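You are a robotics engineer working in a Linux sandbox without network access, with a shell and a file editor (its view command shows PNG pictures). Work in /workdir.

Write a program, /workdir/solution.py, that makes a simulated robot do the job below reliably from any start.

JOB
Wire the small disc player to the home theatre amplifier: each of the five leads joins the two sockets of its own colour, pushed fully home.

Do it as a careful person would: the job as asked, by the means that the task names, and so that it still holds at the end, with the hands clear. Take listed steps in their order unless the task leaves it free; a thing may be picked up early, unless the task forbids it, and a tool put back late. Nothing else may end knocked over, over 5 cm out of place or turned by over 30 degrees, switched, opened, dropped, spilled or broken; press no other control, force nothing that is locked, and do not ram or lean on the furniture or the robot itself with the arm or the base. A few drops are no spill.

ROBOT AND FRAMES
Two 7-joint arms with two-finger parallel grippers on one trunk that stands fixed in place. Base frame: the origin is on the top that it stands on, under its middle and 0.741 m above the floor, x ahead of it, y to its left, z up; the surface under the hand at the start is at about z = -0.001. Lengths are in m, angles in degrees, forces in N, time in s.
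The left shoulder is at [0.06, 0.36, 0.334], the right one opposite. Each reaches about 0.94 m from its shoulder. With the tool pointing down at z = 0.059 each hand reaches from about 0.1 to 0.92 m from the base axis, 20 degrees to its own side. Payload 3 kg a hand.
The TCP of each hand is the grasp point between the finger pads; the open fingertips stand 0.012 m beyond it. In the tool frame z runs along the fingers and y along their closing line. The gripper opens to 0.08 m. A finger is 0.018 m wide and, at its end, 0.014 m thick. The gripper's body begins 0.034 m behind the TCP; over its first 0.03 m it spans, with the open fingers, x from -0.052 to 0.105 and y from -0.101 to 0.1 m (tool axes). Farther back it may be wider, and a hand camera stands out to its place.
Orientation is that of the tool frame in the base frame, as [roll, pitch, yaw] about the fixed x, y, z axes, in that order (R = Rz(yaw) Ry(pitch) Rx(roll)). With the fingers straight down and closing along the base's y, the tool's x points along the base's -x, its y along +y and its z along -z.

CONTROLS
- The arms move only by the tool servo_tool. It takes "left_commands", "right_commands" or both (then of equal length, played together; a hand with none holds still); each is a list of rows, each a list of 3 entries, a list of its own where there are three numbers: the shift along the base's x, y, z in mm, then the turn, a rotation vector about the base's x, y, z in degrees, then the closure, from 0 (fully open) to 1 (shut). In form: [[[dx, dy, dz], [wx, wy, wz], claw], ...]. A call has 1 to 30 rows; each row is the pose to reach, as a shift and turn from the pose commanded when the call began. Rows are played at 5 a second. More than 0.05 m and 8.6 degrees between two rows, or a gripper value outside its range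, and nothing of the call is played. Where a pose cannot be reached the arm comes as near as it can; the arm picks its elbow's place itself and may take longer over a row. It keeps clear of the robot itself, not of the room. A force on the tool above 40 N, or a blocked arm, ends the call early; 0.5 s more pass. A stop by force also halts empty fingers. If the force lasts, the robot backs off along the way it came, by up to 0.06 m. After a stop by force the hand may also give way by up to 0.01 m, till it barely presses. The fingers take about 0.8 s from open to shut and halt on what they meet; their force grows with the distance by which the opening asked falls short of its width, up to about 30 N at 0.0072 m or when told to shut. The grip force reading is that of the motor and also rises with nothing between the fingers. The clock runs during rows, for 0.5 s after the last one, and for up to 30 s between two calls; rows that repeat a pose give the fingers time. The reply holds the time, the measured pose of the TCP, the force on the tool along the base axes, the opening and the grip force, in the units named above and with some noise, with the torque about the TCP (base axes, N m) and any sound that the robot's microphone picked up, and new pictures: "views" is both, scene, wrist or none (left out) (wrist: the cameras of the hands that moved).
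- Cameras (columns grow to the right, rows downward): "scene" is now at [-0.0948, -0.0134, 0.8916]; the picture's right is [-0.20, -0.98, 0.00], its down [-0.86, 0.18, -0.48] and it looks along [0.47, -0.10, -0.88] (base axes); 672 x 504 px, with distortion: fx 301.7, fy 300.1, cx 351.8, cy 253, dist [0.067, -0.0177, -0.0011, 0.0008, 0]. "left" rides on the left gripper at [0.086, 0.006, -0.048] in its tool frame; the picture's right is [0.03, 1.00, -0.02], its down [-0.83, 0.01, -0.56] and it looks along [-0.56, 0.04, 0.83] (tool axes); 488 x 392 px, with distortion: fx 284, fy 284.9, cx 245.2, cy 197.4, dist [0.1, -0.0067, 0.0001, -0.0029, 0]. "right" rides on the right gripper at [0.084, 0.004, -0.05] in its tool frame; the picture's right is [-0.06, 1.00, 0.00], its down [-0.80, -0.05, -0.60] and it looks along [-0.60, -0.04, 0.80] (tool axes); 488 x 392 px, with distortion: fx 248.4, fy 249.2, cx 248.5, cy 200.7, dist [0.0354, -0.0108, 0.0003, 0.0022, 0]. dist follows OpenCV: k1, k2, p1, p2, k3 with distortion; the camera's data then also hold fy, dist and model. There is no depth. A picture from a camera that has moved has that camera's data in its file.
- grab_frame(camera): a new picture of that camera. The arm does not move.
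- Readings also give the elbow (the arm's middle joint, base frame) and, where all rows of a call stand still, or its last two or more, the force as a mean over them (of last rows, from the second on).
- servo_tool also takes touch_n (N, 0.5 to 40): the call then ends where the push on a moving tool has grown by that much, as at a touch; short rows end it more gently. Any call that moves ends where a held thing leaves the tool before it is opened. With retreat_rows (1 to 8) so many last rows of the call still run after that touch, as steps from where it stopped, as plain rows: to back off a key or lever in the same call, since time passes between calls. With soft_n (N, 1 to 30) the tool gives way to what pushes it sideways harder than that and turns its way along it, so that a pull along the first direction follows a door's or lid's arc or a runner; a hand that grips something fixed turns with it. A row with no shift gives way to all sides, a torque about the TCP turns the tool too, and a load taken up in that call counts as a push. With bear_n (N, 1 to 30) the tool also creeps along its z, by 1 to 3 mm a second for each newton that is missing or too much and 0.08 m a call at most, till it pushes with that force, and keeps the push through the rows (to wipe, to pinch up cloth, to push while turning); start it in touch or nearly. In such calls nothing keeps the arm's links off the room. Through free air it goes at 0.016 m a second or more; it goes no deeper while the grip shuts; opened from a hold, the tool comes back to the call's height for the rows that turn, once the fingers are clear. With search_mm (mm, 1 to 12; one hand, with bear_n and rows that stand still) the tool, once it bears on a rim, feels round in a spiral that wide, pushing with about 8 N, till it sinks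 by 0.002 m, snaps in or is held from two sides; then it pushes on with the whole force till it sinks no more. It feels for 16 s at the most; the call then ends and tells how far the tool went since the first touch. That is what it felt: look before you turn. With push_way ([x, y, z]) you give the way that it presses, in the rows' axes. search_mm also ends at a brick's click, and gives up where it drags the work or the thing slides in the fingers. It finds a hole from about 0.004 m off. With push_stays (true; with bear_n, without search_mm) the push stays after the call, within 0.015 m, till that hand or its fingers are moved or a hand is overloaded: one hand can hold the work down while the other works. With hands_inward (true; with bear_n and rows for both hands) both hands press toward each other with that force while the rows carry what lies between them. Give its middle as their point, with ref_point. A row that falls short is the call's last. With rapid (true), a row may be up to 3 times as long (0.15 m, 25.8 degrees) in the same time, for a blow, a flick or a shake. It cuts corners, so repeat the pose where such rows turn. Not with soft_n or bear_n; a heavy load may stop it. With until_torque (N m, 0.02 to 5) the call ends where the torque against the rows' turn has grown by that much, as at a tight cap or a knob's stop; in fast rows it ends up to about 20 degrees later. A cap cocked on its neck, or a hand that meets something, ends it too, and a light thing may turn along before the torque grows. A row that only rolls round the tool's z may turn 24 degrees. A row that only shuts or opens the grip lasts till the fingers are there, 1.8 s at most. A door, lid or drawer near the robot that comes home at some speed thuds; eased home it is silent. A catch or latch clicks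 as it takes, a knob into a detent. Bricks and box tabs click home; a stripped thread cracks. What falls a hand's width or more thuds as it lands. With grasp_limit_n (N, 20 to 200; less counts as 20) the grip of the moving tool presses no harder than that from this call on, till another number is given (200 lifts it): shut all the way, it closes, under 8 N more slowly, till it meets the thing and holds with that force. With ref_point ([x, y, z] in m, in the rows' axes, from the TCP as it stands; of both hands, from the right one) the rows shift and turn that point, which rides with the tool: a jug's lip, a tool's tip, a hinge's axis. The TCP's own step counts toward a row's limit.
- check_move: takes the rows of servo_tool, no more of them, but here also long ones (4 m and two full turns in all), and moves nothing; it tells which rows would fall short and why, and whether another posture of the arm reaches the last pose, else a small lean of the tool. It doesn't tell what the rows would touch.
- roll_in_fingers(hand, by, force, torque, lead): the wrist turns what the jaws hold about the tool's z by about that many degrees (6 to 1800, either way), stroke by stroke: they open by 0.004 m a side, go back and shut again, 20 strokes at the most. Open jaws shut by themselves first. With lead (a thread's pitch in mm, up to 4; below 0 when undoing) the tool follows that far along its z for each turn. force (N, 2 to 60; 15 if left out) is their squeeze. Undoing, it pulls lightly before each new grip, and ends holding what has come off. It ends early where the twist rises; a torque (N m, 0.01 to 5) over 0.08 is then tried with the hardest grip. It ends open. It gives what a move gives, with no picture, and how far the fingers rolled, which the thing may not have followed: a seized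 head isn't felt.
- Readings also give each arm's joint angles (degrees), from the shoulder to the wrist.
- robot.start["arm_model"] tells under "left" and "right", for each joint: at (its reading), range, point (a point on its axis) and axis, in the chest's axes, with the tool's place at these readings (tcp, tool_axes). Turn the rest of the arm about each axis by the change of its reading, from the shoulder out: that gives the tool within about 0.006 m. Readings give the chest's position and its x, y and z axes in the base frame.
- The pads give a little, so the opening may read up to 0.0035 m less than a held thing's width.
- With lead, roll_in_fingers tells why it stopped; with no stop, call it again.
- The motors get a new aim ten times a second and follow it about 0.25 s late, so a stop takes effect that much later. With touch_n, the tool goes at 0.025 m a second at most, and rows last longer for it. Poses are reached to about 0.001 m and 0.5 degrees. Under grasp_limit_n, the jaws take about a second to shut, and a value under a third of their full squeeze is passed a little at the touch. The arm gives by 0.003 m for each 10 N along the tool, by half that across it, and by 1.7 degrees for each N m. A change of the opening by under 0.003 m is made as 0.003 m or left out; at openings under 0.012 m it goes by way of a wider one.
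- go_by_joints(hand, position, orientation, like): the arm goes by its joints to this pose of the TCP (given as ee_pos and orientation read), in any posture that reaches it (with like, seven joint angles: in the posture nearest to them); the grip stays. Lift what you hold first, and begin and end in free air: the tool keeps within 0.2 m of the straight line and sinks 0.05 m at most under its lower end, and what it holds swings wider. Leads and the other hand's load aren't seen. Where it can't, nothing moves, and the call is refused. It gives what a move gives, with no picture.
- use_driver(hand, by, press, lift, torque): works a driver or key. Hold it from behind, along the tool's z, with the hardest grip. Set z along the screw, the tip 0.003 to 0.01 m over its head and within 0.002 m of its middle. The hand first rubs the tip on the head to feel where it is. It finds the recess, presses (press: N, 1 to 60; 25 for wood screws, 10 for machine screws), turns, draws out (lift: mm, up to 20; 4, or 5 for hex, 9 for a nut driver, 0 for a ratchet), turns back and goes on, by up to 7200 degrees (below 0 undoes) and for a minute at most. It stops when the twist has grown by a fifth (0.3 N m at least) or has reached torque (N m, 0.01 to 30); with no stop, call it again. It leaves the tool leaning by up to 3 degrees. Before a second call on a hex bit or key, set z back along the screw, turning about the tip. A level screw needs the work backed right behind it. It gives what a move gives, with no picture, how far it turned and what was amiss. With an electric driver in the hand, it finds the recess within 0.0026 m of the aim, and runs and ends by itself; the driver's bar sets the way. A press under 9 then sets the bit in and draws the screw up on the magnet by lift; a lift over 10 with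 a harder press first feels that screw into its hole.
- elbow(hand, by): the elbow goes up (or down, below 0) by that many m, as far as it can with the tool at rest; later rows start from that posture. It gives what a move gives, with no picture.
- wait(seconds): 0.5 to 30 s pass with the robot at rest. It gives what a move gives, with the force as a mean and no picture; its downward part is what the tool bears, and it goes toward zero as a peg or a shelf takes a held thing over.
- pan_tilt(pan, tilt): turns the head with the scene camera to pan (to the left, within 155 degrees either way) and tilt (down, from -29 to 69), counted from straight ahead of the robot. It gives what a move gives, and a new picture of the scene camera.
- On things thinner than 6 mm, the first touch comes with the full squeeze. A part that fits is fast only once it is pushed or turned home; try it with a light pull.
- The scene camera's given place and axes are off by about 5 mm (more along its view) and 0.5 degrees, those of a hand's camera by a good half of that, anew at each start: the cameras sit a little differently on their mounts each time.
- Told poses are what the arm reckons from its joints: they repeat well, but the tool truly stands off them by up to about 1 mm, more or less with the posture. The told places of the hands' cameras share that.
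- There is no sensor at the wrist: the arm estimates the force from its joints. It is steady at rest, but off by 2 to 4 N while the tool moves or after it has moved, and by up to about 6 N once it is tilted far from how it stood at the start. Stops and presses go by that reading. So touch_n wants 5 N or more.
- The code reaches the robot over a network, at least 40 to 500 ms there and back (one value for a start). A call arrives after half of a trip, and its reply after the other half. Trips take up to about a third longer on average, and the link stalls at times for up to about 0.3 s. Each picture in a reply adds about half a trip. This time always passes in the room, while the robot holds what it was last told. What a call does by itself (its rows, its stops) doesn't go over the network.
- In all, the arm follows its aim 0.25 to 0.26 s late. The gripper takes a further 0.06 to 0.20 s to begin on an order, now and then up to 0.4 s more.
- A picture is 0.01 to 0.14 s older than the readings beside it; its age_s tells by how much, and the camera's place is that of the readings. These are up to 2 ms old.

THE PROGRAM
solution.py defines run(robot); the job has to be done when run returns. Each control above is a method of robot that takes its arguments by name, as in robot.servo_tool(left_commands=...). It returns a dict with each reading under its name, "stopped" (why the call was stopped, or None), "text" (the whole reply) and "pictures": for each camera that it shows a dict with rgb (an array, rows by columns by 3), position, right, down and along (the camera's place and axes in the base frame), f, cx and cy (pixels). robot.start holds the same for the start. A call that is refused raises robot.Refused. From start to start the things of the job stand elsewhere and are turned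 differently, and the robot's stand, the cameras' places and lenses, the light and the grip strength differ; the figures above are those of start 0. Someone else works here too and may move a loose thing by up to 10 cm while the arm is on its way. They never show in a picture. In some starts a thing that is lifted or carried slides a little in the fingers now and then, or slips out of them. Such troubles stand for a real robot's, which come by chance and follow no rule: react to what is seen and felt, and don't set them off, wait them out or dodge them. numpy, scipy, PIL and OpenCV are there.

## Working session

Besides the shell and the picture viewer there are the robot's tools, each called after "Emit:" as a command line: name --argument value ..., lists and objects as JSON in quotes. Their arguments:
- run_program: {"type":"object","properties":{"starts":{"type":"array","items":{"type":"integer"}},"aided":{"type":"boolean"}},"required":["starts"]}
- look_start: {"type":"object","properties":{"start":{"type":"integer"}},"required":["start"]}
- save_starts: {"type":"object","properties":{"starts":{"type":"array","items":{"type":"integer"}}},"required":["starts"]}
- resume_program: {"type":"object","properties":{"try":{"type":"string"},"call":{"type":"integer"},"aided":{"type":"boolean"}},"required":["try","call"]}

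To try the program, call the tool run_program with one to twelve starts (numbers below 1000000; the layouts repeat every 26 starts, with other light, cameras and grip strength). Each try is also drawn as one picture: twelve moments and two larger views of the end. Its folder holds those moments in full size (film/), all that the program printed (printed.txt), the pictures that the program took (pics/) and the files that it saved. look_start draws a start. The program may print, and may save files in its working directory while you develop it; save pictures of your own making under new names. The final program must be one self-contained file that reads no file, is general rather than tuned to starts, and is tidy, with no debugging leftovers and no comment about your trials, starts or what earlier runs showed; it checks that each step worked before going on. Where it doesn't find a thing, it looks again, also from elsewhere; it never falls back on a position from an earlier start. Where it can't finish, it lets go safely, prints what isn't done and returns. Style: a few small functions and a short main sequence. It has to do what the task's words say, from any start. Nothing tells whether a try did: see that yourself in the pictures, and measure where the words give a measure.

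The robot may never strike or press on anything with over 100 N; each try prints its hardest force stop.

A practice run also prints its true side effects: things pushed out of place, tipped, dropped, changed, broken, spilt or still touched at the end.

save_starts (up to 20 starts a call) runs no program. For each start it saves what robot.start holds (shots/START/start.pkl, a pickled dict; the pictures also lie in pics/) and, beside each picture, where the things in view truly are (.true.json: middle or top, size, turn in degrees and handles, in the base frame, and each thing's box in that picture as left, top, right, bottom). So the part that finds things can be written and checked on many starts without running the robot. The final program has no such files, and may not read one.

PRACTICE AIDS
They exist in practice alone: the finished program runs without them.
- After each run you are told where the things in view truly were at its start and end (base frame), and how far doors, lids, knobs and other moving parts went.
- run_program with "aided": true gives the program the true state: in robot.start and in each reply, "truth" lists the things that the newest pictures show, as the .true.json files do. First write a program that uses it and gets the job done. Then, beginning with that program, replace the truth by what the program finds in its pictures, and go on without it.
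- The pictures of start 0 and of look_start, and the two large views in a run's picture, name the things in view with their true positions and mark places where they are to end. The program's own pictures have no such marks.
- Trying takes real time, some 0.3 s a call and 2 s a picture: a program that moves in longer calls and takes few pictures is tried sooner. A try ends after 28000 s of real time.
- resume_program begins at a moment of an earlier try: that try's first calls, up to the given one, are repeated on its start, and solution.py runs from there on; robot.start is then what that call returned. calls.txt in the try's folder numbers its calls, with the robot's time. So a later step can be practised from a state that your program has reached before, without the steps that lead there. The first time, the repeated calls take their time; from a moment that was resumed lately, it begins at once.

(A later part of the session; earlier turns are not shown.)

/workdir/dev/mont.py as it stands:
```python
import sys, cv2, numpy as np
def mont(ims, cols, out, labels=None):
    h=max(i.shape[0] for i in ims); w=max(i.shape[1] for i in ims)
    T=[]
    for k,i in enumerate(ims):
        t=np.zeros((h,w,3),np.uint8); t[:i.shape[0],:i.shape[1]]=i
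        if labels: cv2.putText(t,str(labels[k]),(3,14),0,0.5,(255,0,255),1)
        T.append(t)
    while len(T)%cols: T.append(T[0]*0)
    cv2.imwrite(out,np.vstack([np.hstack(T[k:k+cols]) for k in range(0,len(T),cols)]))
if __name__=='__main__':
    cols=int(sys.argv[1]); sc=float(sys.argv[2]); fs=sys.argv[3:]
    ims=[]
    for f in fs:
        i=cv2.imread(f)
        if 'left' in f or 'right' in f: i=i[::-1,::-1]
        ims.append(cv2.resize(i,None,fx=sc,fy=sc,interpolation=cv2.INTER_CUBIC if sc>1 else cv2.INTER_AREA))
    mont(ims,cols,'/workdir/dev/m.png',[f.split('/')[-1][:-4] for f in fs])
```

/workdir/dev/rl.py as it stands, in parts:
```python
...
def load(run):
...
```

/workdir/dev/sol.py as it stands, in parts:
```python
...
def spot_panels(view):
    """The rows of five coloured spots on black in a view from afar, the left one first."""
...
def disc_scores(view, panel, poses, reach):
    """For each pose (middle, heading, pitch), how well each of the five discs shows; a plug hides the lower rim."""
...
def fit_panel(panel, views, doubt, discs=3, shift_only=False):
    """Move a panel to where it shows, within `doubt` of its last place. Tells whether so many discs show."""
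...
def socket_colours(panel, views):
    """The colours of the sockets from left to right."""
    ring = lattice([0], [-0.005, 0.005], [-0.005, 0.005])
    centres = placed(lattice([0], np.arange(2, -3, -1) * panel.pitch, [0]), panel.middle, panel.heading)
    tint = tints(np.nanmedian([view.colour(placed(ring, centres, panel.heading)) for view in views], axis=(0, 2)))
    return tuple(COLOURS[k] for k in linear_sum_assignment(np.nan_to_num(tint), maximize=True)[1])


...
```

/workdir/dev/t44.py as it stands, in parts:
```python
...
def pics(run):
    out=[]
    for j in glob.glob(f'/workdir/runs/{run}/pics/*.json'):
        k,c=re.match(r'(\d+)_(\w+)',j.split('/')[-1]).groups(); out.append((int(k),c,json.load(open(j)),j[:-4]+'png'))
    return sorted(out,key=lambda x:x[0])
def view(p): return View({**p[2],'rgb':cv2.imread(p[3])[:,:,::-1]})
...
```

```bash
cd /workdir && sed -n 820,1235p solution.py
```

```text
    """The plug to deal with next, its box and its grip; None if there is none.

    Where neither end of a lead can go in first without upsetting the other, one is laid halfway to its socket.
    """
    for colour in bench.queue():
        ends, upsets = bench.ends(colour), np.zeros((2, 2))
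        panels = [destination(bench, end) for end in ends]
        if len(ends) == len(bench.open_panels(colour)) == 2:
            for k, (end, other, panel) in enumerate(zip(ends, ends[::-1], panels)):
                crossing, dragging = upset(bench, panel, colour, other.middle)
                upsets[k] = max(crossing, 6 * sweeps_over(end, other, panel)), dragging
        halfway = upsets.sum(axis=1).min() > 1.5
        steps = [(grip.cost + crossing + (crossing if halfway else dragging), end, panel, grip)
                 for end, panel, (crossing, dragging) in zip(ends, panels, upsets)
                 for grip in possible_grips(bench, end, panel)]
        if steps:
            _, end, panel, grip = min(steps, key=lambda step: step[0])
            grip.halfway = halfway and (grip.slack > 0 or len(bench.tried[colour]) < 4)
            return end, panel, grip
    return None


def lift_allowed(bench, plug, grip, spots):
    """How high a held lead can go above these spots without pulling on its plugged end; 0 if too far off."""
    heights = np.full(spots.shape[:-1], np.clip(0.09 + 0.8 * grip.slack, TRAVEL_HEIGHT, 0.22))
    for panel in bench.panels:
        if plug.colour in panel.filled:
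            away = length((spots - panel.socket(plug.colour) + 0.035 * along(panel.heading))[..., :2])
            spare = (0.78 * (CABLE_LENGTH - grip.slack)) ** 2 - away ** 2
            heights = np.minimum(heights, (spare > 0) * (SOCKET_HEIGHT + np.sqrt(np.abs(spare))))
    return heights


def tangle_costs(bench, plug, panel, grip, spots, middles, headings):
    """How likely a lead that is laid down like this is to cross itself or to rest on the leads that are wired."""
    costs = np.abs(wrapped(headings - heading_of(middles - plug.cable[:17][-1]))) / 60
    costs += 4 * (curl(bench, panel, grip.arm.unwound(spots, headings + grip.about) - grip.arm.heading) > 1)
    other_panel = bench.panels[panel is bench.panels[0]]
    other_ends = [end.middle for end in bench.ends(plug.colour) if end is not plug]
    if plug.colour in other_panel.filled:
        other_ends = [other_panel.socket(plug.colour)]
    elif grip.halfway:
        other_ends.append(other_panel.socket(plug.colour))
    for other_end, places in itertools.product(other_ends, (spots, middles)):
        costs += np.interp((places - other_end) @ leftward(bench.heading) * bench.side(panel), [0, 0.07], [3, 0])
    if grip.halfway:
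        costs += upset(bench, other_panel, plug.colour, middles)[1]
    wired = [bench.cables[colour] for colour in COLOURS if not bench.open_panels(colour)]
    if wired:
        stretch = np.linspace(middles, spots - 0.05 * along(headings), 12)[..., :2]
        room = cKDTree(np.vstack(wired)[:, :2]).query(stretch, distance_upper_bound=0.02)[0].min(axis=0)
        costs += np.interp(room, [0.008, 0.02], [2, 0])
    return costs


def free_place(bench, plug, panel, grip):
    """A spot to lay a held lead down at and a heading for its plug, so that the plug is easy to pick up."""
    poses = lattice(np.arange(-0.32, -0.08, 0.015), np.arange(-0.33, 0.34, 0.015), np.arange(-80, 81, 20))
    spots, headings = placed(poses * (1, 1, 0), bench.point(0, 0, 0), bench.heading), bench.heading + poses[:, 2]
    middles, facings = spots + min(grip.slack, MOST_SLACK) * along(headings), headings + grip.about
    clutter, asides = clutter_around(bench, plug), bench.left_of_middle(middles)
    strain = np.min([carrying_strain(bench, arm, middles, headings, panel, plug.colour) for arm in bench.arms], axis=0)
    beyond = (spots + grip.slack * along(headings) - bench.point(0, 0, 0)) @ along(bench.heading)
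    barred = (hand_room(bench, spots, facings, grip.lean) < 0.02) | (grip.arm.strain(spots, facings) > 0.95)
    costs = (np.interp(finger_room(clutter, middles, headings, 0.018), [0, 0.012, 0.04], [5, 1.5, 0])
             + np.interp(finger_room(clutter, spots, headings, grip.opening), [0, 0.01], [0.7, 0])
             + np.interp(hand_room(bench, middles, headings, LEAN), [0.01, 0.02, 0.05], [6, 1, 0])
             + np.interp(strain, [0.7, 0.93, 1, 1.3], [0, 2.3, 6, 9]) + 3 * (np.abs(asides) > 0.27)
             + 4 * np.abs(asides - bench.left_of_middle(panel.socket(plug.colour)))
             + 5 * length((spots - grip.arm.position)[:, :2]) + np.interp(beyond, [-0.05, 0.05], [0, 6])
             + np.interp(lift_allowed(bench, plug, grip, spots), [0.06, TRAVEL_HEIGHT], [FORBIDDEN, 0])
             + sum(length(spots - spot) < 0.03 for spot in bench.tried[plug.colour])
             + tangle_costs(bench, plug, panel, grip, spots, middles, headings) + FORBIDDEN * barred)
    return spots[np.argmin(costs)], headings[np.argmin(costs)]


# ---------------------------------------------------------------- handling a lead

def find_boot(view, middle, heading, poses):
    """Which pose (ahead, left, up, dip) off a place a plug seen from behind has; None if it does not show."""
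    middles, reach = placed(poses[:, :3], middle, heading), 0.005 * length(middle - view.origin)
    axes = placed(along(-poses[:, 3])[:, [0, 2, 1]], np.zeros(3), heading)

    def fall(ahead, radius):
        rings = (placed((radius + out) * arc(15, 165, 9), middles + ahead * axes, heading) for out in (-reach, reach))
        return contrast(*map(view.brightness, rings)).mean(axis=1)

    scores = (fall(BOOT_END, CABLE_RADIUS) - fall(-BODY_HALF, BOOT_RADIUS)) / 2
    return poses[np.argmax(scores)] if scores.max() > 0.42 else None


def seat_in_fingers(arm, colour):
    """The lean that makes the held plug level, and where its middle then lies from the grasp point."""
    usual = np.array([GRIP_BACK, 0, AXIS_HEIGHT - tip_drop(LEAN)])
    poses = lattice([0], np.linspace(-0.0015, 0.0015, 11), [0], np.arange(-14, 60, 0.5))
    poses[:, :3] += np.outer(np.sin(np.radians(poses[:, 3])), DIP_SHIFT)
    view = arm.look(past_fingers=False)
    pose = find_boot(view, placed(usual[None], arm.position, arm.heading)[0], arm.heading, poses)
    if pose is None or not -4 < pose[3] < 16:
        raise Setback(f"the {colour} plug sits askew in the fingers")
    pose = pose * (1, 0, 1, 1) * (pose[3] > 0)
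    return LEAN + pose[3], Rotation.from_euler("y", -pose[3], degrees=True).apply(usual + pose[:3])


def aim_at_plug(bench, view, plug):
    """The spot and heading for the fingers, from a close view of the plug."""
    sightings = chart_of(bench, view, plug.middle, 0.06).plugs(plug.colour)
    seen = distinct([near for near in sightings if length(near.middle - plug.middle) < 0.016
                     and abs((near.middle - plug.middle) @ leftward(plug.heading)) < 0.008], 1)
    if not seen:
        raise Setback(f"the {plug.colour} plug is not where it was seen")
    middle, heading = seen[0].middle, seen[0].heading
    pose = find_boot(view, middle, heading, lattice(np.linspace(-0.005, 0.003, 33), [-0.0007, 0, 0.0007], [0], [0]))
    return middle + ((-0.001 if pose is None else pose[0]) - GRIP_BACK) * along(heading), heading


def aim_at_cable(bench, view, plug, grip):
    """The spot and heading for the fingers, from a close view of the cable."""
    offsets = chart_of(bench, view, grip.spot, 0.06).cables()[plug.colour] - grip.spot
    course = grip.heading - grip.skew
    aside = offsets[(np.abs(offsets @ along(course)) < 0.007) & (length(offsets) < 0.02)] @ leftward(course)
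    if len(aside) < 2:
        raise Setback(f"the {plug.colour} cable is not where it was seen")
    return grip.spot + aside[np.abs(aside - min(aside, key=abs)) < 0.006].mean() * leftward(course), grip.heading


def holds_colour(arm, colour):
    """Whether just a cable of this colour, judged against the white of the fingers, comes out from between them."""
    view, edge = arm.look(past_fingers=False), arm.gap / 2 + 0.0118
    cable, white = (view.colour(arm.position + arm.rotation.apply(points))
                    for points in (lattice([0.012, 0.013, 0.014], [-0.0007, 0, 0.0007], np.linspace(-0.008, 0.01, 7)),
                                   lattice([0.009], [-edge, edge], [0, 0.003, 0.006])))
    white = np.median(white, axis=0)
    cable = np.median(cable.reshape(9, -1, 3), axis=0) * white.mean() / (white + 1)
    bright_enough = cable.max(axis=-1) > (0.5 * white.mean() if colour == "white" else 0)
    own, grey = hue(cable) == COLOURS.index(colour), hue(cable) == COLOURS.index("white")
    return np.any(own & bright_enough) and np.sum(~own & ~grey) < 2


def laden_side(arm):
    """Which finger carries a cable on or above its black pad: 1 for the left, -1 for the right, 0 for neither."""
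    view, across, marks = arm.look(past_fingers=False), np.linspace(0.001, 0.008, 8), np.zeros(2)
    pad_top = lattice([0.003, 0.006, 0.009], across, [-0.0055])
    pad_side = lattice([0.009], across, np.linspace(-0.004, 0.008, 7))
    shank = np.vstack([np.linspace((x, 0.011, -0.0065), (x, 0.016, -0.0155), 9) for x in (0.0, 0.004, 0.008)])
    for face, leeway in ((pad_top, (1, 1, 1, 1, 3)), (pad_side, (1, 1, 1, 1, 2)), (shank, (1, 1, 1.5, 2.2, np.inf))):
        points = (face + (0, arm.gap / 2, 0)) * [[(1, 1, 1)], [(1, -1, 1)]]
        rgb = view.colour(arm.position + points @ arm.rotation.as_matrix().T)
        if not np.isnan(rgb).all():
            tint = np.maximum(tints(rgb), 0) / (CABLE_TINT * leeway)
            marks += np.sum(np.any(tint - np.nanpercentile(tint, 25, axis=(0, 1)) > 0.5, axis=-1), axis=1)
    return np.sign(marks[0] - marks[1]) * (marks.max() >= 5)


def pinch(bench, arm, grip, spot):
    """Shut the fingers, higher up if a cable stands clear of the top. Tells whether they hold the right width."""
    arm.move(opening=0.0)
    for rise in (0.012, 0.024) if grip.slack else ():
        if not arm.holding:
            arm.move(opening=grip.opening + 0.004)
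            arm.move(bench.above(spot, tip_drop(grip.lean) + rise))
            arm.move(opening=0.0)
    return arm.holding and (arm.gap < 0.0045 if grip.slack else 0.0085 < arm.gap < 0.0115)


def pick_up(bench, plug, grip):
    """Feel for the top on both sides of the plug or its cable, close the fingers and lift a little."""
    arm = bench.take_arm(grip.arm)
    arm.move(opening=grip.opening)
    arm.swing(bench.above(grip.spot, TRAVEL_HEIGHT), grip.heading, grip.lean)
    spot, heading = aim_at_cable(bench, arm.look(), plug, grip) if grip.slack else aim_at_plug(bench, arm.look(), plug)
    for height in (0.09, tip_drop(grip.lean) + 0.015):
        arm.reach(bench.above(spot, height), heading, grip.lean, touch_n=10)
    arm.press(-UP, 0.022, 6.0)
    felt = arm.position[2] - tip_drop(grip.lean)
    if felt > bench.top + 0.0065:
        raise Setback(f"something lies beside the {plug.colour} lead")
    if not pinch(bench, arm, grip, spot):
        arm.move(opening=grip.opening)
        raise Setback(f"the {plug.colour} lead is not alone in the fingers")
    arm.reach(bench.above(spot, 0.04), heading, grip.lean, step=0.008)
    if grip.slack:
        if not holds_colour(arm, plug.colour):
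            arm.move(opening=grip.opening)
            raise Setback(f"the fingers took another cable than the {plug.colour} one")
    elif felt > bench.top + 0.0028:
        raise Setback(f"the {plug.colour} plug was taken too high up")
    else:
        bench.top = felt


def lay_down(bench, plug, panel, grip):
    """Lower what is held while drawing back, so that a dangling plug comes to lie ahead of the fingers.

    A lead that pulls taut on the way is put back where it was taken.
    """
    arm, low = grip.arm, tip_drop(grip.lean) + 0.012
    spot, heading = free_place(bench, plug, panel, grip)
    crest, heading = spot + 0.6 * min(grip.slack, MOST_SLACK) * along(heading), heading + grip.about
    way = [(bench.above(arm.position, CARRY_HEIGHT), arm.heading),
           (bench.above(crest, max(lift_allowed(bench, plug, grip, crest), CARRY_HEIGHT)), heading),
           (bench.above(spot, low), heading)]
    if any(arm.move(*pose, grip.lean, touch_n=8)["stopped"] for pose in way):
        spot, heading = grip.spot, grip.heading
        for height in (0.07, low):
            arm.move(bench.above(spot, height), heading, grip.lean, touch_n=15)
    arm.press(-UP, 0.012, 6.0)
    arm.move(arm.position + 0.001 * UP, opening=np.clip(0.025 + 0.4 * grip.slack, 0.045, SPREAD), hold=4)
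    if not grip.slack:
        flatten(bench, arm, spot - 0.035 * along(heading), heading)


def flatten(bench, arm, spot, heading):
    """Press the cable behind a plug that was laid down flat, with the shut fingers."""
    arm.move(bench.above(arm.position, 0.06), step=0.02)
    arm.move(bench.above(spot, 0.07), heading, 0.0, opening=0.001, hold=4)
    arm.press(-UP, 0.056, 6.0, step=0.002)
    arm.move(bench.above(spot, 0.06), step=0.01)


def shed_cable(bench, arm):
    """Rise slowly from among the cables. One that rides up on a finger is tipped off it sideways."""
    arm.move(bench.above(arm.position, 0.06), touch_n=8)
    side = laden_side(arm)
    arm.move(bench.above(arm.position, TRAVEL_HEIGHT), touch_n=8)
    side, spot, heading = laden_side(arm) or side, arm.position, arm.heading
    bank = np.interp(spot[2] - bench.top, [0.02, 0.095], [20, 65])
    for reach in (0.06, 0.1, 0.14):
        if not side:
            return
        arm.move(spot + side * reach * leftward(heading), heading, 0.0, side * bank, SPREAD, hold=4, touch_n=10)
        arm.move(arm.position, heading, 0.0, opening=0.045, touch_n=15)
        side = laden_side(arm)


def let_go(bench, arm):
    """Open the fingers a little, rise clear of the cables, then open them wide."""
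    if arm.opening == 0:
        arm.move(opening=max(arm.gap + 0.008, 0.013))
    if arm.opening < WIDE_OPEN:
        arm.move(bench.above(arm.position - 0.012 * along(arm.heading), TRAVEL_HEIGHT), step=0.02)
        arm.move(opening=WIDE_OPEN)


def refind_panel(panel, view):
    """Follow a box that has shifted. Tells whether it is still about where it was."""
    before = panel.middle
    if not (fit_panel(panel, [view], 0.024) or fit_panel(panel, [view], 0.11)):
        raise Setback("a row of sockets does not show where it should")
    return length(panel.middle - before) < 0.012


def carry_to(bench, arm, panel, colour):
    """Bring the held plug before its socket, wherever the box now stands."""
    for _ in range(2):
        before = bench.above(panel.socket(colour) - 0.0835 * along(panel.heading), CARRY_HEIGHT - 0.005)
        arm.reach(before, panel.heading, LEAN, step=0.02, touch_n=15)
        if refind_panel(panel, arm.look()):
            return


def heard_snap(replies):
    return any("snap" in (reply.get("heard") or "") for reply in replies)


def push(arm, panel, distance, force):
    """Push toward the box in short steps, yielding to side loads, which would wedge the pin, and rock the plug.

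    Tells whether it was heard to snap in, and whether it bore the whole push.
    """
    way, start, rocks, replies = along(panel.heading), arm.position, list(1.4 * PROBES), []
    while rocks and len(replies) < 24 and not heard_snap(replies[:-1]) and (arm.position - start) @ way < distance:
        missing, side_load = force + arm.force @ way, arm.force - (arm.force @ way) * way
        left, up = rocks.pop(0) if missing < 6 and not heard_snap(replies) else (0.0, 0.0)
        goal = np.array([*arm.position[:2], start[2] + up]) + left * leftward(panel.heading)
        replies.append(arm.move(goal + GIVE * (side_load + min(1.3 * missing, 13.0) * way), hold=2))
    return heard_snap([*replies, arm.move(arm.position + GIVE * arm.force)]), not rocks


def insert(bench, arm, panel, colour):
    """Guide the held plug's pin into its socket, probing around it if need be. Tells whether it snapped in."""
    def place(short, left=0.0, up=0.0):
        socket = bench.above(panel.socket(colour), HEIGHT_PER_PITCH * panel.pitch)
        return placed((-BODY_HALF - short, left, up) - hold[None], socket, panel.heading)[0]

    def depth():
        on_rim = PIN_END - BODY_HALF + (PIN_END - BOOT_END) * panel.oversize
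        return (arm.position - place(on_rim)) @ along(panel.heading)

    arm.reach(bench.above(arm.position, CARRY_HEIGHT), arm.heading, LEAN, step=0.012)
    for left, up in PROBES:
        carry_to(bench, arm, panel, colour)
        lean, hold = seat_in_fingers(arm, colour)
        arm.reach(place(0.03, left, up), panel.heading, lean, touch_n=15)
        for short in (0.025, 0.021, 0.018):
            arm.reach(place(short, left, up), panel.heading, lean, step=0.02)
        snapped = heard_snap(arm.press(along(panel.heading), 0.03, 9.0))
        if not snapped and ENTERED / 2 < depth() < 1.5 * ENTERED:
            snapped, _ = push(arm, panel, ENTERED, 10.0)
        if depth() > ENTERED:
            fit_panel(panel, [arm.look()], 0.016, discs=2, shift_only=True)
        if snapped or depth() > ENTERED:
            return snapped or push(arm, panel, 0.014, 22.0)[0]
        arm.reach(place(0.03, left, up), panel.heading, lean, step=0.005)
    raise Setback(f"the {colour} plug does not find its socket")


def protrusion(view, panel, colour):
    """How far the plug in a socket stands out from home; None if there is no plug."""
    shift = find_boot(view, panel.socket(colour) - BODY_HALF * along(panel.heading), panel.heading,
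                      lattice(np.linspace(-0.012, 0.003, 61), np.linspace(-0.004, 0.004, 17), [0], [0]))
    return None if shift is None else -shift[0] - (BODY_HALF - BOOT_END) * panel.oversize


def face_panel(bench, arm, panel, place):
    arm.reach(bench.above(place - 0.06 * along(panel.heading), TRAVEL_HEIGHT), panel.heading, 0.0)
    view = arm.look()
    refind_panel(panel, view)
    return view


def push_from_behind(bench, arm, panel, colour, out, snapped):
    """Take a plug by its boot, so that the fingers bear on its body, and push harder till it has snapped in."""
    behind = panel.socket(colour) - (np.clip(out, 0, 0.005) + 0.0405) * along(panel.heading)
    arm.reach(bench.above(behind, 0.08), panel.heading, LEAN + 2, opening=0.018, hold=2, touch_n=15)
    arm.reach(bench.above(behind, HEIGHT_PER_PITCH * panel.pitch + 0.003), panel.heading, LEAN + 2, touch_n=10)
    arm.move(opening=0.0)
    if not arm.holding:
        panel.filled.discard(colour)
        raise Setback(f"the fingers feel no plug in the {colour} socket")
    heard, pressed = push(arm, panel, 0.008, 24.0) if snapped else push(arm, panel, 0.02, 31.0)
    return snapped or heard, (snapped or heard or pressed) and arm.holding


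def push_home(bench, arm, panel, colour, snapped):
    """Push a plug till it is seen to sit flush after a snap or the full push, following the box if that gives way."""
    pressed = False
    panel.home.discard(colour)
    for _ in range(8):
        panel.filled.add(colour)
        out = protrusion(face_panel(bench, arm, panel, (panel.middle + panel.socket(colour)) / 2), panel, colour)
        if out is None:
            panel.filled.discard(colour)
            raise Setback(f"the {colour} plug is not in its socket")
        if (snapped or pressed) and out < (FLUSH if snapped and pressed else FLUSH / 2):
            return panel.home.add(colour)
        try:
            snapped, pressed = push_from_behind(bench, arm, panel, colour, out, snapped)
        finally:
            let_go(bench, arm)
    raise Setback(f"the {colour} plug does not go home")


def deal_with(bench, plug, panel, grip):
    """Plug one end in or, where it cannot be taken well enough for that, lay it somewhere better."""
    bench.tried[plug.colour].append(grip.spot)
    try:
        pick_up(bench, plug, grip)
        if not (grip.slack or grip.halfway):
            snapped = insert(bench, grip.arm, panel, plug.colour)
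            let_go(bench, grip.arm)
            push_home(bench, grip.arm, panel, plug.colour, snapped)
            bench.tried[plug.colour].clear()
    finally:
        if grip.arm.holding:
            lay_down(bench, plug, panel, grip)
        if grip.arm.position[2] < bench.top + 0.045:
            shed_cable(bench, grip.arm)
        let_go(bench, grip.arm)


def inspect(bench):
    """Look at all plugs once more, and push those that stand out."""
    for panel in bench.panels:
        before = bench.above(panel.middle - 0.06 * along(panel.heading), TRAVEL_HEIGHT)
        raise_hands(bench)
        arm = bench.take_arm(min(bench.arms, key=lambda arm: arm.strain(before, panel.heading)))
        arm.swing(before, panel.heading, 0.0)
        view = face_panel(bench, arm, panel, panel.middle)
        for colour, out in [(colour, protrusion(view, panel, colour)) for colour in COLOURS]:
            if colour in panel.filled if out is None else out > FLUSH or colour not in panel.home:
                push_home(bench, arm, panel, colour, colour in panel.home)


# ---------------------------------------------------------------- the job

def wire(bench):
    """Take one step after another, each after a fresh look, till all plugs are seen to be home."""
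    inspections = 0
    for _ in range(MOST_STEPS):
        try:
            survey(bench)
            step = next_step(bench)
            if step:
                deal_with(bench, *step)
                continue
            inspections += 1
            inspect(bench)
            if not bench.undone():
                return
        except (Setback, bench.robot.Refused) as setback:
            print(f"Looking again: {setback}.")
        if inspections == 4:
            return


def run(robot):
    bench = Bench(robot)
    try:
        find_boxes(bench)
        wire(bench)
        raise_hands(bench)
    except (Setback, robot.Refused) as setback:
        print(f"Stopping: {setback}.")
    undone = bench.undone()
    print(f"Leads that are not done: {', '.join(undone)}." if undone else "All ten plugs are home.")
```

```bash
cd /workdir && ls runs/052_start156 | head -20; cat runs/052_start156/printed.txt; sed -n 668,700p runs/052_start156/calls.txt | cut -c1-330; cat dev/dbg.py | head -80; cat dev/dbg2.py | head -60; cat dev/build.sh
```

```text
calls.txt
film
film.png
pics
printed.txt
solution.py
Looking again: the red plug sits askew in the fingers.
Looking again: the green plug sits askew in the fingers.
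Looking again: the green plug sits askew in the fingers.
Looking again: the green plug does not find its socket.
Looking again: the blue plug sits askew in the fingers.
Looking again: the blue plug sits askew in the fingers.
Looking again: the blue plug does not find its socket.
Looking again: the green plug does not find its socket.
Looking again: the green plug does not find its socket.
Looking again: the green plug does not find its socket.
Looking again: the green plug does not find its socket.
All ten plugs are home.
668 1281.5 s servo_tool
669 1285.1 s servo_tool
670 1286.1 s servo_tool
671 1286.4 s grab_frame
672 1287.7 s servo_tool
673 1288.0 s grab_frame
674 1291.7 s servo_tool
675 1292.6 s servo_tool
676 1294.4 s elbow
677 1295.5 s servo_tool
678 1296.5 s servo_tool
679 1299.2 s servo_tool
680 1300.8 s servo_tool
681 1304.4 s servo_tool
682 1305.4 s servo_tool
683 1305.7 s grab_frame
684 1307.0 s servo_tool
685 1307.3 s grab_frame
686 1311.2 s servo_tool
687 1312.2 s servo_tool
688 1313.2 s servo_tool
689 1314.2 s servo_tool
690 1316.6 s servo_tool
691 1318.3 s servo_tool
692 1322.0 s servo_tool
693 1323.0 s servo_tool
694 1323.3 s grab_frame
695 1324.5 s servo_tool
696 1324.8 s grab_frame
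697 1328.5 s servo_tool
698 1329.5 s servo_tool
699 1330.5 s servo_tool
700 1331.5 s servo_tool


# ======== development only
import pickle as _pk, zlib as _z, time as _t, traceback as _tb
np.set_printoptions(precision=4, suppress=True, linewidth=200)
_LOG=[]
class _Spy:
    def __init__(s, robot):
        s._r=robot; s.Refused=robot.Refused; s.start=robot.start; s._note('start',{},robot.start)
    def _note(s,name,kw,r):
        d=dict(r)
        d['pictures']={c:{**{k:v for k,v in p.items() if k!='rgb'},'crc':_z.crc32(np.ascontiguousarray(p['rgb']).tobytes())} for c,p in (r.get('pictures') or {}).items()}
        st=[f.name for f in _tb.extract_stack()[:-2] if 'solution' in f.filename]
        _LOG.append((name,kw,d,st))
        h=kw.get('hand') or kw.get('camera') or ('left' if 'left_commands' in kw else 'right')
        if name!='grab_frame' and h+'_ee_pos' in r:
            print(f"#{len(_LOG)-1} {'/'.join(x for x in st if x not in('run','_run','move','wire','deal_with'))[-48:]} {name[:5]} {h[0]} t{r['t']} p{r[h+'_ee_pos']} o{r[h+'_orientation']} F{r[h+'_wrist_force']} g{r[h+'_finger_gap']} {r.get('heard') or ''} {(r.get('stopped') or '')[:150]}")
        else: print(f"#{len(_LOG)-1} {name} {h}")
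    def __getattr__(s,name):
        f=getattr(s._r,name)
        def g(**kw):
            try: r=f(**kw)
            except s.Refused as e:
                _LOG.append((name,kw,str(e),[])); print('REFUSED',name,str(e)[:300]); raise
            s._note(name,kw,r); return r
        return g
_run=run
def run(robot):
    import sys
    out=sys.stdout; sys.stdout=open('log.txt','w',buffering=1)
    try: _run(_Spy(robot))
    finally:
        _pk.dump(_LOG,open('log.pkl','wb')); sys.stdout.close(); sys.stdout=out
        print(''.join(l for l in open('log.txt') if l[0] not in '# LR')[-600:])

_fp=fit_panel
def fit_panel(panel,views,doubt,**k):
    ok=_fp(panel,views,doubt,**k)
    print('   FIT',panel.middle,'%.2f %.5f'%(panel.heading,panel.pitch),np.round(disc_scores(views[-1],panel,np.array([[*panel.middle,panel.heading,panel.pitch]]),0.0015)[0],2),doubt,ok)
    return ok
_fb=find_boot
def find_boot(view,middle,heading,shifts):
    r=_fb(view,middle,heading,shifts); inhand=shifts[:,3].any()
    print('   DIP' if inhand else '   OUT',None if r is None else r[3] if inhand else -r[0]*1000,'q%d'%(find_boot.score*100)); return r
_in=inspect
def inspect(bench):
    print('  ==== inspect'); _in(bench)
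_dw=deal_with
def deal_with(bench,plug,panel,grip):
    d=plug.middle-bench.point(0,0,0)
    print('  ====',plug.colour,'PA'[panel is bench.panels[1]],grip.arm.side,'at d%.3f s%.3f h%.0f q%.2f'%(-d@along(bench.heading),d@leftward(bench.heading),wrapped(plug.heading-bench.heading),plug.quality),'slack %.3f cost %.1f%s'%(grip.slack,grip.cost,'HALF'*bool(grip.halfway)))
    _LOG.append(('note',{},'note',dict(plugs=[vars(p) for p in bench.plugs],cables=bench.cables,grip={k:v for k,v in vars(grip).items() if k!='arm'},panels=[{**vars(p),'filled':set(p.filled)} for p in bench.panels],top=bench.top,tried={k:list(v) for k,v in bench.tried.items()})))
    return _dw(bench,plug,panel,grip)
#!/bin/bash
# build.sh [extra files appended for experiments]; without any: the final file
cd /workdir/dev; cat src/*.py > sol.py
if [ $# = 0 ]; then grep -vE "^ *(print\('   [A-Z]|find_boot\.score)" sol.py | python3 -c "
import sys,re; print(re.sub(r'\n{4,}','\n\n\n',sys.stdin.read()).rstrip())" > ../solution.py; else cat sol.py "$@" > ../solution.py; fi
python3 -m py_compile ../solution.py; rm -rf ../__pycache__
```

```bash
cd /workdir && cat dev/t44.py; cat dev/t45.py
```

```text
# t44.py RUN: track the player through the survey pictures of a run without log
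import sys,glob,json,re,cv2,numpy as np
from sol import *
def pics(run):
    out=[]
    for j in glob.glob(f'/workdir/runs/{run}/pics/*.json'):
        k,c=re.match(r'(\d+)_(\w+)',j.split('/')[-1]).groups(); out.append((int(k),c,json.load(open(j)),j[:-4]+'png'))
    return sorted(out,key=lambda x:x[0])
def view(p): return View({**p[2],'rgb':cv2.imread(p[3])[:,:,::-1]})
if __name__=='__main__':
  for run in sys.argv[1:]:
    P=pics(run); pan=spot_panels(view([p for p in P if p[1]=='scene'][0]))[0]
    pan.colours=('white','red','green','blue','yellow'); pan.filled=set(COLOURS); last=None; print(run,end=': ')
    for p in P:
        if p[1]=='left' and p[0] and p[2]['position'][2]>0.3:
            v=view(p); ok=fit_panel(pan,[v],0.012) or fit_panel(pan,[v],0.11)
            now=np.array([*pan.middle[:2]*100,pan.heading])
            if last is None or np.abs((now-last)/(1,1,3)).max()>1: print(p[0],np.round(now,1),'' if ok else '?',end=' '); last=now
    print()
# t45.py RUN a b cols scale
import sys,cv2
from t44 import *
from mont import mont
run=sys.argv[1]; a,b,c=map(int,sys.argv[2:5]); s=float(sys.argv[5])
P=[p for p in pics(run) if a<=p[0]<=b and p[1]!='scene']
mont([cv2.resize(cv2.imread(p[3]),None,fx=s,fy=s,interpolation=cv2.INTER_AREA) for p in P],c,'m.png',[f'{p[0]}{p[1][0]}' for p in P])
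```

```bash
cd /workdir/dev && ./build.sh dbg2.py dbg.py && wc -l ../solution.py
```

```text
1300 ../solution.py
```

Emit:
run_program --starts '[156,159]'

```text
start 156: the program ran to its end; ended at 1467 s after 775 calls; force stops 0; side effects: none; picture: runs/053_start156/film.png
truly, at the start (base frame, m): green signal lead middle [0.305, 0.131, 0.002]; green signal plug middle [0.406, 0.216, 0.004], turned 117.0 degrees; green signal plug middle [0.432, 0.165, 0.004], turned 115.0 degrees; white signal lead middle [0.247, 0.046, 0.002]; white signal plug middle [0.364, 0.101, 0.004], turned 101.0 degrees; white signal plug middle [0.378, 0.057, 0.005], turned 107.0 degrees; yellow signal lead middle [0.289, 0.02, 0.002]; yellow signal plug middle [0.429, 0.016, 0.004], turned 76.0 degrees; yellow signal plug middle [0.398, -0.037, 0.004], turned 81.0 degrees; red signal lead middle [0.298, -0.092, 0.001]; red signal plug middle [0.434, -0.104, 0.004], turned 72.0 degrees; red signal plug middle [0.4, -0.177, 0.004], turned 74.0 degrees; blue signal lead middle [0.294, -0.355, 0.001]; blue signal plug middle [0.368, -0.275, 0.004], turned 95.0 degrees; blue signal plug middle [0.434, -0.303, 0.004], turned 120.0 degrees; small disc player middle [0.584, 0.094, 0.032], turned -92.0 degrees
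truly, at the end (base frame, m): green signal lead middle [0.387, -0.055, 0.022]; green signal plug middle [0.489, 0.096, 0.038], turned 89.0 degrees; green signal plug middle [0.47, -0.217, 0.038], turned -96.0 degrees; white signal lead middle [0.388, 0.021, 0.019]; white signal plug middle [0.491, 0.171, 0.038], turned 89.0 degrees; white signal plug middle [0.477, -0.142, 0.038], turned 84.0 degrees; yellow signal lead middle [0.363, -0.07, 0.014]; yellow signal plug middle [0.487, 0.021, 0.038], turned 89.0 degrees; yellow signal plug middle [0.474, -0.18, 0.038], turned 84.0 degrees; red signal lead middle [0.386, 0.023, 0.028]; red signal plug middle [0.49, 0.134, 0.038], turned -91.0 degrees; red signal plug middle [0.481, -0.105, 0.038], turned 84.0 degrees; blue signal lead middle [0.379, -0.094, 0.021]; blue signal plug middle [0.488, 0.058, 0.038], turned 88.0 degrees; blue signal plug middle [0.467, -0.255, 0.038], turned 84.0 degrees; home theatre amplifier middle [0.573, -0.189, 0.046], turned -95.0 degrees
All ten plugs are home.

start 159: the program ran to its end; ended at 1692 s after 1033 calls; force stops 0; side effects: none; picture: runs/053_start159/film.png
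truly, at the start (base frame, m): green signal lead middle [0.204, -0.106, -0.003]; green signal plug middle [0.209, 0.017, -0.002], turned 177.0 degrees; green signal plug middle [0.255, 0.016, -0.002], turned 149.0 degrees; white signal lead middle [0.231, -0.128, -0.003]; white signal plug middle [0.321, -0.026, -0.002], turned 124.0 degrees; white signal plug middle [0.35, -0.076, -0.002], turned 121.0 degrees; yellow signal lead middle [0.319, -0.268, -0.004]; yellow signal plug middle [0.364, -0.143, -0.002], turned 148.0 degrees; yellow signal plug middle [0.414, -0.174, -0.002], turned 148.0 degrees; red signal lead middle [0.347, -0.286, 0.0]; red signal plug middle [0.487, -0.208, -0.002], turned 105.0 degrees; red signal plug middle [0.454, -0.331, -0.002], turned 104.0 degrees; blue signal lead middle [0.425, -0.396, -0.005]; blue signal plug middle [0.555, -0.36, -0.002], turned 108.0 degrees; blue signal plug middle [0.549, -0.394, -0.002], turned 99.0 degrees; small disc player middle [0.434, 0.074, 0.027], turned -56.0 degrees
truly, at the end (base frame, m): green signal lead middle [0.379, -0.18, 0.028]; green signal plug middle [0.362, 0.01, 0.033], turned 127.0 degrees; green signal plug middle [0.551, -0.261, 0.033], turned 126.0 degrees; white signal lead middle [0.347, -0.107, 0.015]; white signal plug middle [0.313, 0.072, 0.033], turned 128.0 degrees; white signal plug middle [0.504, -0.198, 0.033], turned -54.0 degrees; yellow signal lead middle [0.373, -0.209, 0.01]; yellow signal plug middle [0.41, -0.052, 0.033], turned 128.0 degrees; yellow signal plug middle [0.527, -0.229, 0.033], turned 126.0 degrees; red signal lead middle [0.339, -0.129, 0.015]; red signal plug middle [0.337, 0.041, 0.033], turned 128.0 degrees; red signal plug middle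 [0.481, -0.166, 0.033], turned 127.0 degrees; blue signal lead middle [0.44, -0.203, 0.038]; blue signal plug middle [0.574, -0.292, 0.033], turned -55.0 degrees; blue signal plug middle [0.386, -0.021, 0.033], turned -52.0 degrees; home theatre amplifier middle [0.612, -0.167, 0.041], turned -54.0 degrees
All ten plugs are home.
```

```bash
cd /workdir && for s in 156 159; do echo $s; grep -E "Looking|====" runs/053_start$s/log.txt; grep -c DIP runs/053_start$s/log.txt; grep DIP runs/053_start$s/log.txt | tr '\n' ' '; echo; done
```

```text
156
  ==== yellow A left at d0.093 s-0.000 h-7 q1.23 slack 0.000 cost 0.6
  ==== yellow P left at d0.064 s0.056 h-14 q1.23 slack 0.000 cost 0.5
  ==== white P right at d0.136 s0.138 h12 q1.31 slack 0.152 cost 3.7
  ==== white P right at d0.163 s0.195 h11 q1.24 slack 0.000 cost 5.6
  ==== white A left at d0.070 s0.068 h33 q1.36 slack 0.132 cost 3.5
  ==== white A right at d0.160 s0.106 h16 q1.23 slack 0.000 cost 0.6
  ==== red P left at d0.055 s-0.064 h-17 q1.23 slack 0.102 cost 3.1HALF
  ==== red P right at d0.231 s0.149 h65 q1.34 slack 0.000 cost 0.6
  ==== red A left at d0.179 s-0.052 h-66 q1.31 slack 0.092 cost 3.1
  ==== red A left at d0.270 s-0.048 h-113 q1.34 slack 0.000 cost 0.6
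  ==== green A left at d0.026 s0.297 h112 q1.24 slack 0.212 cost 5.0HALF
  ==== green A right at d0.263 s0.013 h124 q1.31 slack 0.042 cost 3.5
  ==== green A left at d0.246 s-0.075 h-39 q1.30 slack 0.000 cost 0.6
Looking again: the green plug sits askew in the fingers.
  ==== green A left at d0.152 s-0.153 h-59 q1.22 slack 0.000 cost 0.6
  ==== green P right at d0.183 s0.017 h20 q1.33 slack 0.072 cost 3.3
  ==== green P right at d0.245 s0.069 h82 q1.38 slack 0.000 cost 0.6
  ==== blue P left at d0.112 s-0.239 h10 q1.13 slack 0.000 cost 0.7HALF
  ==== blue A left at d0.049 s-0.261 h3 q1.13 slack 0.000 cost 0.8
  ==== blue P left at d0.186 s-0.118 h51 q1.11 slack 0.042 cost 3.4
  ==== blue P right at d0.237 s0.056 h83 q1.23 slack 0.000 cost 0.6
  ==== inspect
11
   DIP -1.5 q109    DIP -0.5 q113    DIP 0.5 q129    DIP 0.0 q139    DIP 0.0 q103    DIP 0.0 q88    DIP 17.5 q42    DIP -2.0 q61    DIP 1.0 q87    DIP -0.5 q61    DIP -1.0 q88 
159
  ==== yellow A right at d0.074 s-0.039 h26 q1.31 slack 0.000 cost 0.8
  ==== yellow P right at d0.095 s0.013 h21 q1.35 slack 0.000 cost 0.9
  ==== white P right at d0.064 s0.138 h-3 q1.31 slack 0.000 cost 0.7
  ==== white A left at d0.075 s0.077 h-8 q1.26 slack 0.042 cost 2.9
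Looking again: the fingers took another cable than the white one.
  ==== white A left at d0.067 s0.064 h-25 q0.79 slack 0.072 cost 3.6
  ==== white A left at d0.081 s0.110 h-62 q1.34 slack 0.042 cost 3.7
  ==== white A right at d0.148 s0.086 h-58 q1.19 slack 0.000 cost 0.9
  ==== red P left at d0.056 s-0.146 h-18 q1.17 slack 0.152 cost 3.6HALF
  ==== red P right at d0.088 s0.090 h-33 q1.36 slack 0.000 cost 0.7
  ==== red A left at d0.142 s-0.015 h-56 q1.40 slack 0.000 cost 0.9
  ==== green A left at d0.086 s0.193 h63 q1.32 slack 0.162 cost 4.9HALF
  ==== green A right at d0.145 s0.211 h92 q1.30 slack 0.000 cost 0.8HALF
  ==== green P right at d0.108 s-0.082 h-29 q1.36 slack 0.000 cost 0.9
  ==== green A left at d0.087 s0.153 h23 q0.00 slack 0.202 cost 6.2
Looking again: the green lead is not alone in the fingers.
  ==== green A right at d0.036 s0.170 h29 q0.76 slack 0.042 cost 9.1
Looking again: the fingers took another cable than the green one.
  ==== green A left at d0.040 s0.149 h-24 q0.00 slack 0.172 cost 5.6
  ==== green A left at d0.064 s0.042 h19 q1.37 slack 0.122 cost 5.6
  ==== green A left at d0.116 s-0.104 h-53 q1.25 slack 0.052 cost 5.5
  ==== green A right at d0.144 s-0.154 h-55 q1.27 slack 0.000 cost 0.9
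  ==== blue P right at d0.075 s-0.267 h-19 q1.00 slack 0.000 cost 0.6HALF
  ==== blue P right at d0.108 s-0.306 h-32 q1.03 slack 0.000 cost 0.6
  ==== blue A left at d0.113 s0.025 h72 q0.00 slack 0.222 cost 5.5
  ==== blue A left at d0.180 s-0.012 h152 q1.21 slack 0.042 cost 8.8
Looking again: something lies beside the blue lead.
  ==== blue A left at d0.180 s-0.013 h151 q1.23 slack 0.062 cost 9.5
  ==== blue A left at d0.158 s-0.158 h-106 q0.96 slack 0.042 cost 5.3
  ==== blue A right at d0.169 s-0.146 h-102 q0.97 slack 0.000 cost 0.8
  ==== inspect
10
   DIP 1.0 q107    DIP 1.0 q96    DIP 0.0 q132    DIP 1.5 q114    DIP 2.5 q109    DIP 5.0 q103    DIP 0.0 q76    DIP 3.0 q70    DIP 0.5 q53    DIP 1.0 q54 
```

```bash
cd /workdir && tail -3 runs/052_start156/calls.txt; ls runs/052_start156/pics | wc -l; python3 - <<'E'
import json,glob
j=sorted(glob.glob('/workdir/runs/052_start156/pics/*.json'))[40]
print(j,json.load(open(j)))
E
```

```text
1696 3194.6 s grab_frame
1697 3197.0 s go_by_joints
1698 3199.9 s go_by_joints
568
/workdir/runs/052_start156/pics/1142_left.json {'position': [0.3353, 0.1281, 0.3375], 'right': [0.1279, 0.9903, -0.0552], 'down': [0.9679, -0.1124, 0.2252], 'along': [0.2167, -0.0822, -0.9728], 'f': 277.4, 'cx': 242.0, 'cy': 190.1, 'fy': 278.8, 'dist': [0.0398, -0.0167, -0.0004, -0.0001, 0], 'model': 'radial', 'age_s': 0.1}
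```

```bash
cd /workdir/dev && cat > t46.py <<'E'
import sys
from t44 import *
run='052_start156'
P=pics(run); pan=spot_panels(view([p for p in P if p[1]=='scene'][0]))[0]
hand=[p for p in P if p[1]!='scene' and p[0]]
print([(p[0],p[1]) for p in hand[:8]])
vs=[view(p) for p in hand[:2]]
print(fit_panel(pan,vs,0.055)); pan.colours=socket_colours(pan,vs); fit_panel(pan,vs,0.004,discs=5); print(pan)
T=[float(l.split()[1]) for l in open(f'/workdir/runs/{run}/calls.txt') if l[0].isdigit()]
N=[l.split()[3] for l in open(f'/workdir/runs/{run}/calls.txt') if l[0].isdigit()]
pan.filled={'white','red','yellow'}
for p in hand:
    if 660<p[0]<760 or 975<p[0]<1075 or 1140<p[0]<1240:
        if p[2]['position'][2]<0.25:
            v=view(p); ok=fit_panel(pan,[v],0.024) or fit_panel(pan,[v],0.11)
            print(p[0],p[1][0],np.round(p[2]['position'],4),np.round(pan.middle,4),round(pan.heading,2),ok,np.round(disc_scores(v,pan,np.array([[*pan.middle,pan.heading,pan.pitch]]),0.0015)[0],2), np.round(np.diff(T[p[0]-1:p[0]+8]),1))
E
python3 t46.py 2>&1 | awk 'NR<4 || NR%2==0'
```

```text
[(7, 'left'), (11, 'left'), (15, 'left'), (18, 'left'), (23, 'left'), (26, 'right'), (32, 'left'), (44, 'left')]
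True
Panel(middle=array([0.49571916, 0.09669616, 0.0374385 ]), heading=np.float64(-2.0512499999999996), pitch=np.float64(0.037745), colours=('white', 'red', 'green', 'blue', 'yellow'), filled=set(), home=set())
661 r [0.1653 0.0574 0.1755] [0.5029 0.0916 0.0345] -1.82 True [1.41 0.   0.   1.04 1.33] [0.3 3.7 1.  1.  1.  2.2 1.6 3.6]
687 l [0.3231 0.1021 0.1353] [0.5005 0.0958 0.0377] -2.0 True [1.35 1.09 0.6  0.58 1.14] [1.  1.  2.4 1.7 3.7 1.  0.3 1.2]
698 l [0.3228 0.1029 0.1347] [0.5005 0.0959 0.0376] -1.8 True [1.3  1.05 0.57 0.57 1.1 ] [1.  1.  2.6 1.6 3.6 1.  0.2 1.3]
709 l [0.3232 0.102  0.1345] [0.5007 0.0959 0.0377] -1.91 True [1.26 1.02 0.54 0.54 1.06] [0.9 1.  2.5 1.5 4.6 6.9 4.8 3.2]
721 l [0.3222 0.1019 0.1347] [0.5007 0.0954 0.0376] -1.73 True [1.32 1.06 0.58 0.67 1.11] [1.8 1.8 1.7 1.7 3.4 2.9 1.  0.3]
732 l [0.3232 0.1022 0.1342] [0.5008 0.0957 0.0378] -1.74 True [1.42 1.14 0.61 0.72 1.2 ] [1.6 2.3 1.  0.3 2.3 3.3 4.5 1.2]
744 l [0.3228 0.1018 0.1347] [0.5006 0.0958 0.0377] -1.92 True [1.31 1.06 0.58 0.55 1.12] [3.3 1.7 1.4 2.1 5.6 1.8 1.8 1.6]
755 l [0.3226 0.1022 0.1341] [0.5007 0.0959 0.038 ] -1.9 True [1.32 1.06 0.56 0.69 1.13] [1.  0.2 1.5 0.2 4.1 1.5 2.7 0.9]
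984 r [ 0.2124 -0.0652  0.1518] [0.5008 0.0959 0.038 ] -1.84 False [ 0.13 -0.06  0.    0.    0.  ] [0.2 3.6 1.  1.  0.9 2.8 1.6 3.5]
996 r [0.314  0.0662 0.1364] [0.5003 0.0922 0.035 ] -1.98 True [1.51 1.15 0.97 0.55 1.1 ] [3.9 1.  1.  1.  2.4 1.5 3.6 1. ]
1009 r [0.3123 0.0676 0.1361] [0.5001 0.092  0.0349] -2.02 True [1.49 1.14 0.98 0.58 1.11] [1.  1.  2.5 1.5 4.6 7.  4.7 3.2]
1020 r [0.3131 0.0717 0.1364] [0.5004 0.0923 0.0349] -1.98 True [1.57 1.21 1.03 0.58 1.17] [5.6 2.  1.8 1.7 1.7 2.2 3.  0.9]
1031 r [0.3133 0.069  0.1363] [0.5002 0.0921 0.035 ] -1.94 True [1.54 1.18 1.02 0.6  1.14] [4.3 1.6 3.5 1.  0.3 2.4 3.2 4.3]
1042 r [0.3132 0.0692 0.1364] [0.5005 0.0922 0.0349] -2.02 True [1.52 1.18 0.98 0.53 1.13] [6.  1.3 1.  0.3 1.2 0.3 4.  1.3]
1053 r [0.3148 0.0674 0.1361] [0.5006 0.0922 0.0349] -1.69 True [1.53 1.17 1.   0.53 1.13] [1.  4.8 1.  0.2 1.6 1.4 1.4 1.3]
1065 r [0.3139 0.0668 0.1358] [0.5003 0.0922 0.0351] -1.94 True [1.52 1.16 0.99 0.57 1.12] [1.4 1.  0.3 2.4 3.  1.  0.3 1.4]
1149 r [0.2319 0.1904 0.1511] [0.4981 0.0917 0.0346] -1.94 True [1.44 1.07 0.91 0.68 0.48] [1.  0.9 1.  2.6 1.6 3.6 0.9 0.4]
1163 r [0.3146 0.1039 0.136 ] [0.5    0.0916 0.0349] -1.8 True [1.44 1.11 0.59 0.63 1.09] [2.8 1.6 3.6 1.  0.3 1.3 0.3 3.7]
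1174 r [0.3151 0.1041 0.1357] [0.4998 0.0919 0.0349] -1.89 True [1.52 1.17 0.62 0.73 1.17] [2.5 1.6 4.9 6.5 4.8 3.2 1.8 1.4]
1186 r [0.3153 0.1045 0.1372] [0.4999 0.0916 0.0349] -1.79 True [1.42 1.09 0.57 0.66 1.09] [1.6 1.7 2.1 3.  0.9 0.3 1.4 0.3]
1197 r [0.3155 0.1039 0.1372] [0.4999 0.0916 0.0349] -1.81 True [1.45 1.11 0.6  0.65 1.12] [1.  0.3 2.4 3.2 1.2 4.1 1.2 1.5]
1208 r [0.3146 0.1034 0.1363] [0.5    0.0915 0.0349] -1.75 True [1.43 1.09 0.57 0.67 1.09] [0.9 0.4 1.3 0.3 3.8 1.  1.  1. ]
1219 r [0.3147 0.1038 0.1361] [0.5    0.0916 0.0349] -1.76 True [1.41 1.08 0.56 0.65 1.07] [0.9 0.3 1.2 0.4 3.7 0.9 1.1 0.9]
1230 r [0.3141 0.1046 0.1363] [0.5    0.0915 0.035 ] -1.95 True [1.45 1.11 0.58 0.66 1.1 ] [1.1 0.3 1.2 0.3 3.9 1.  0.9 1. ]
```

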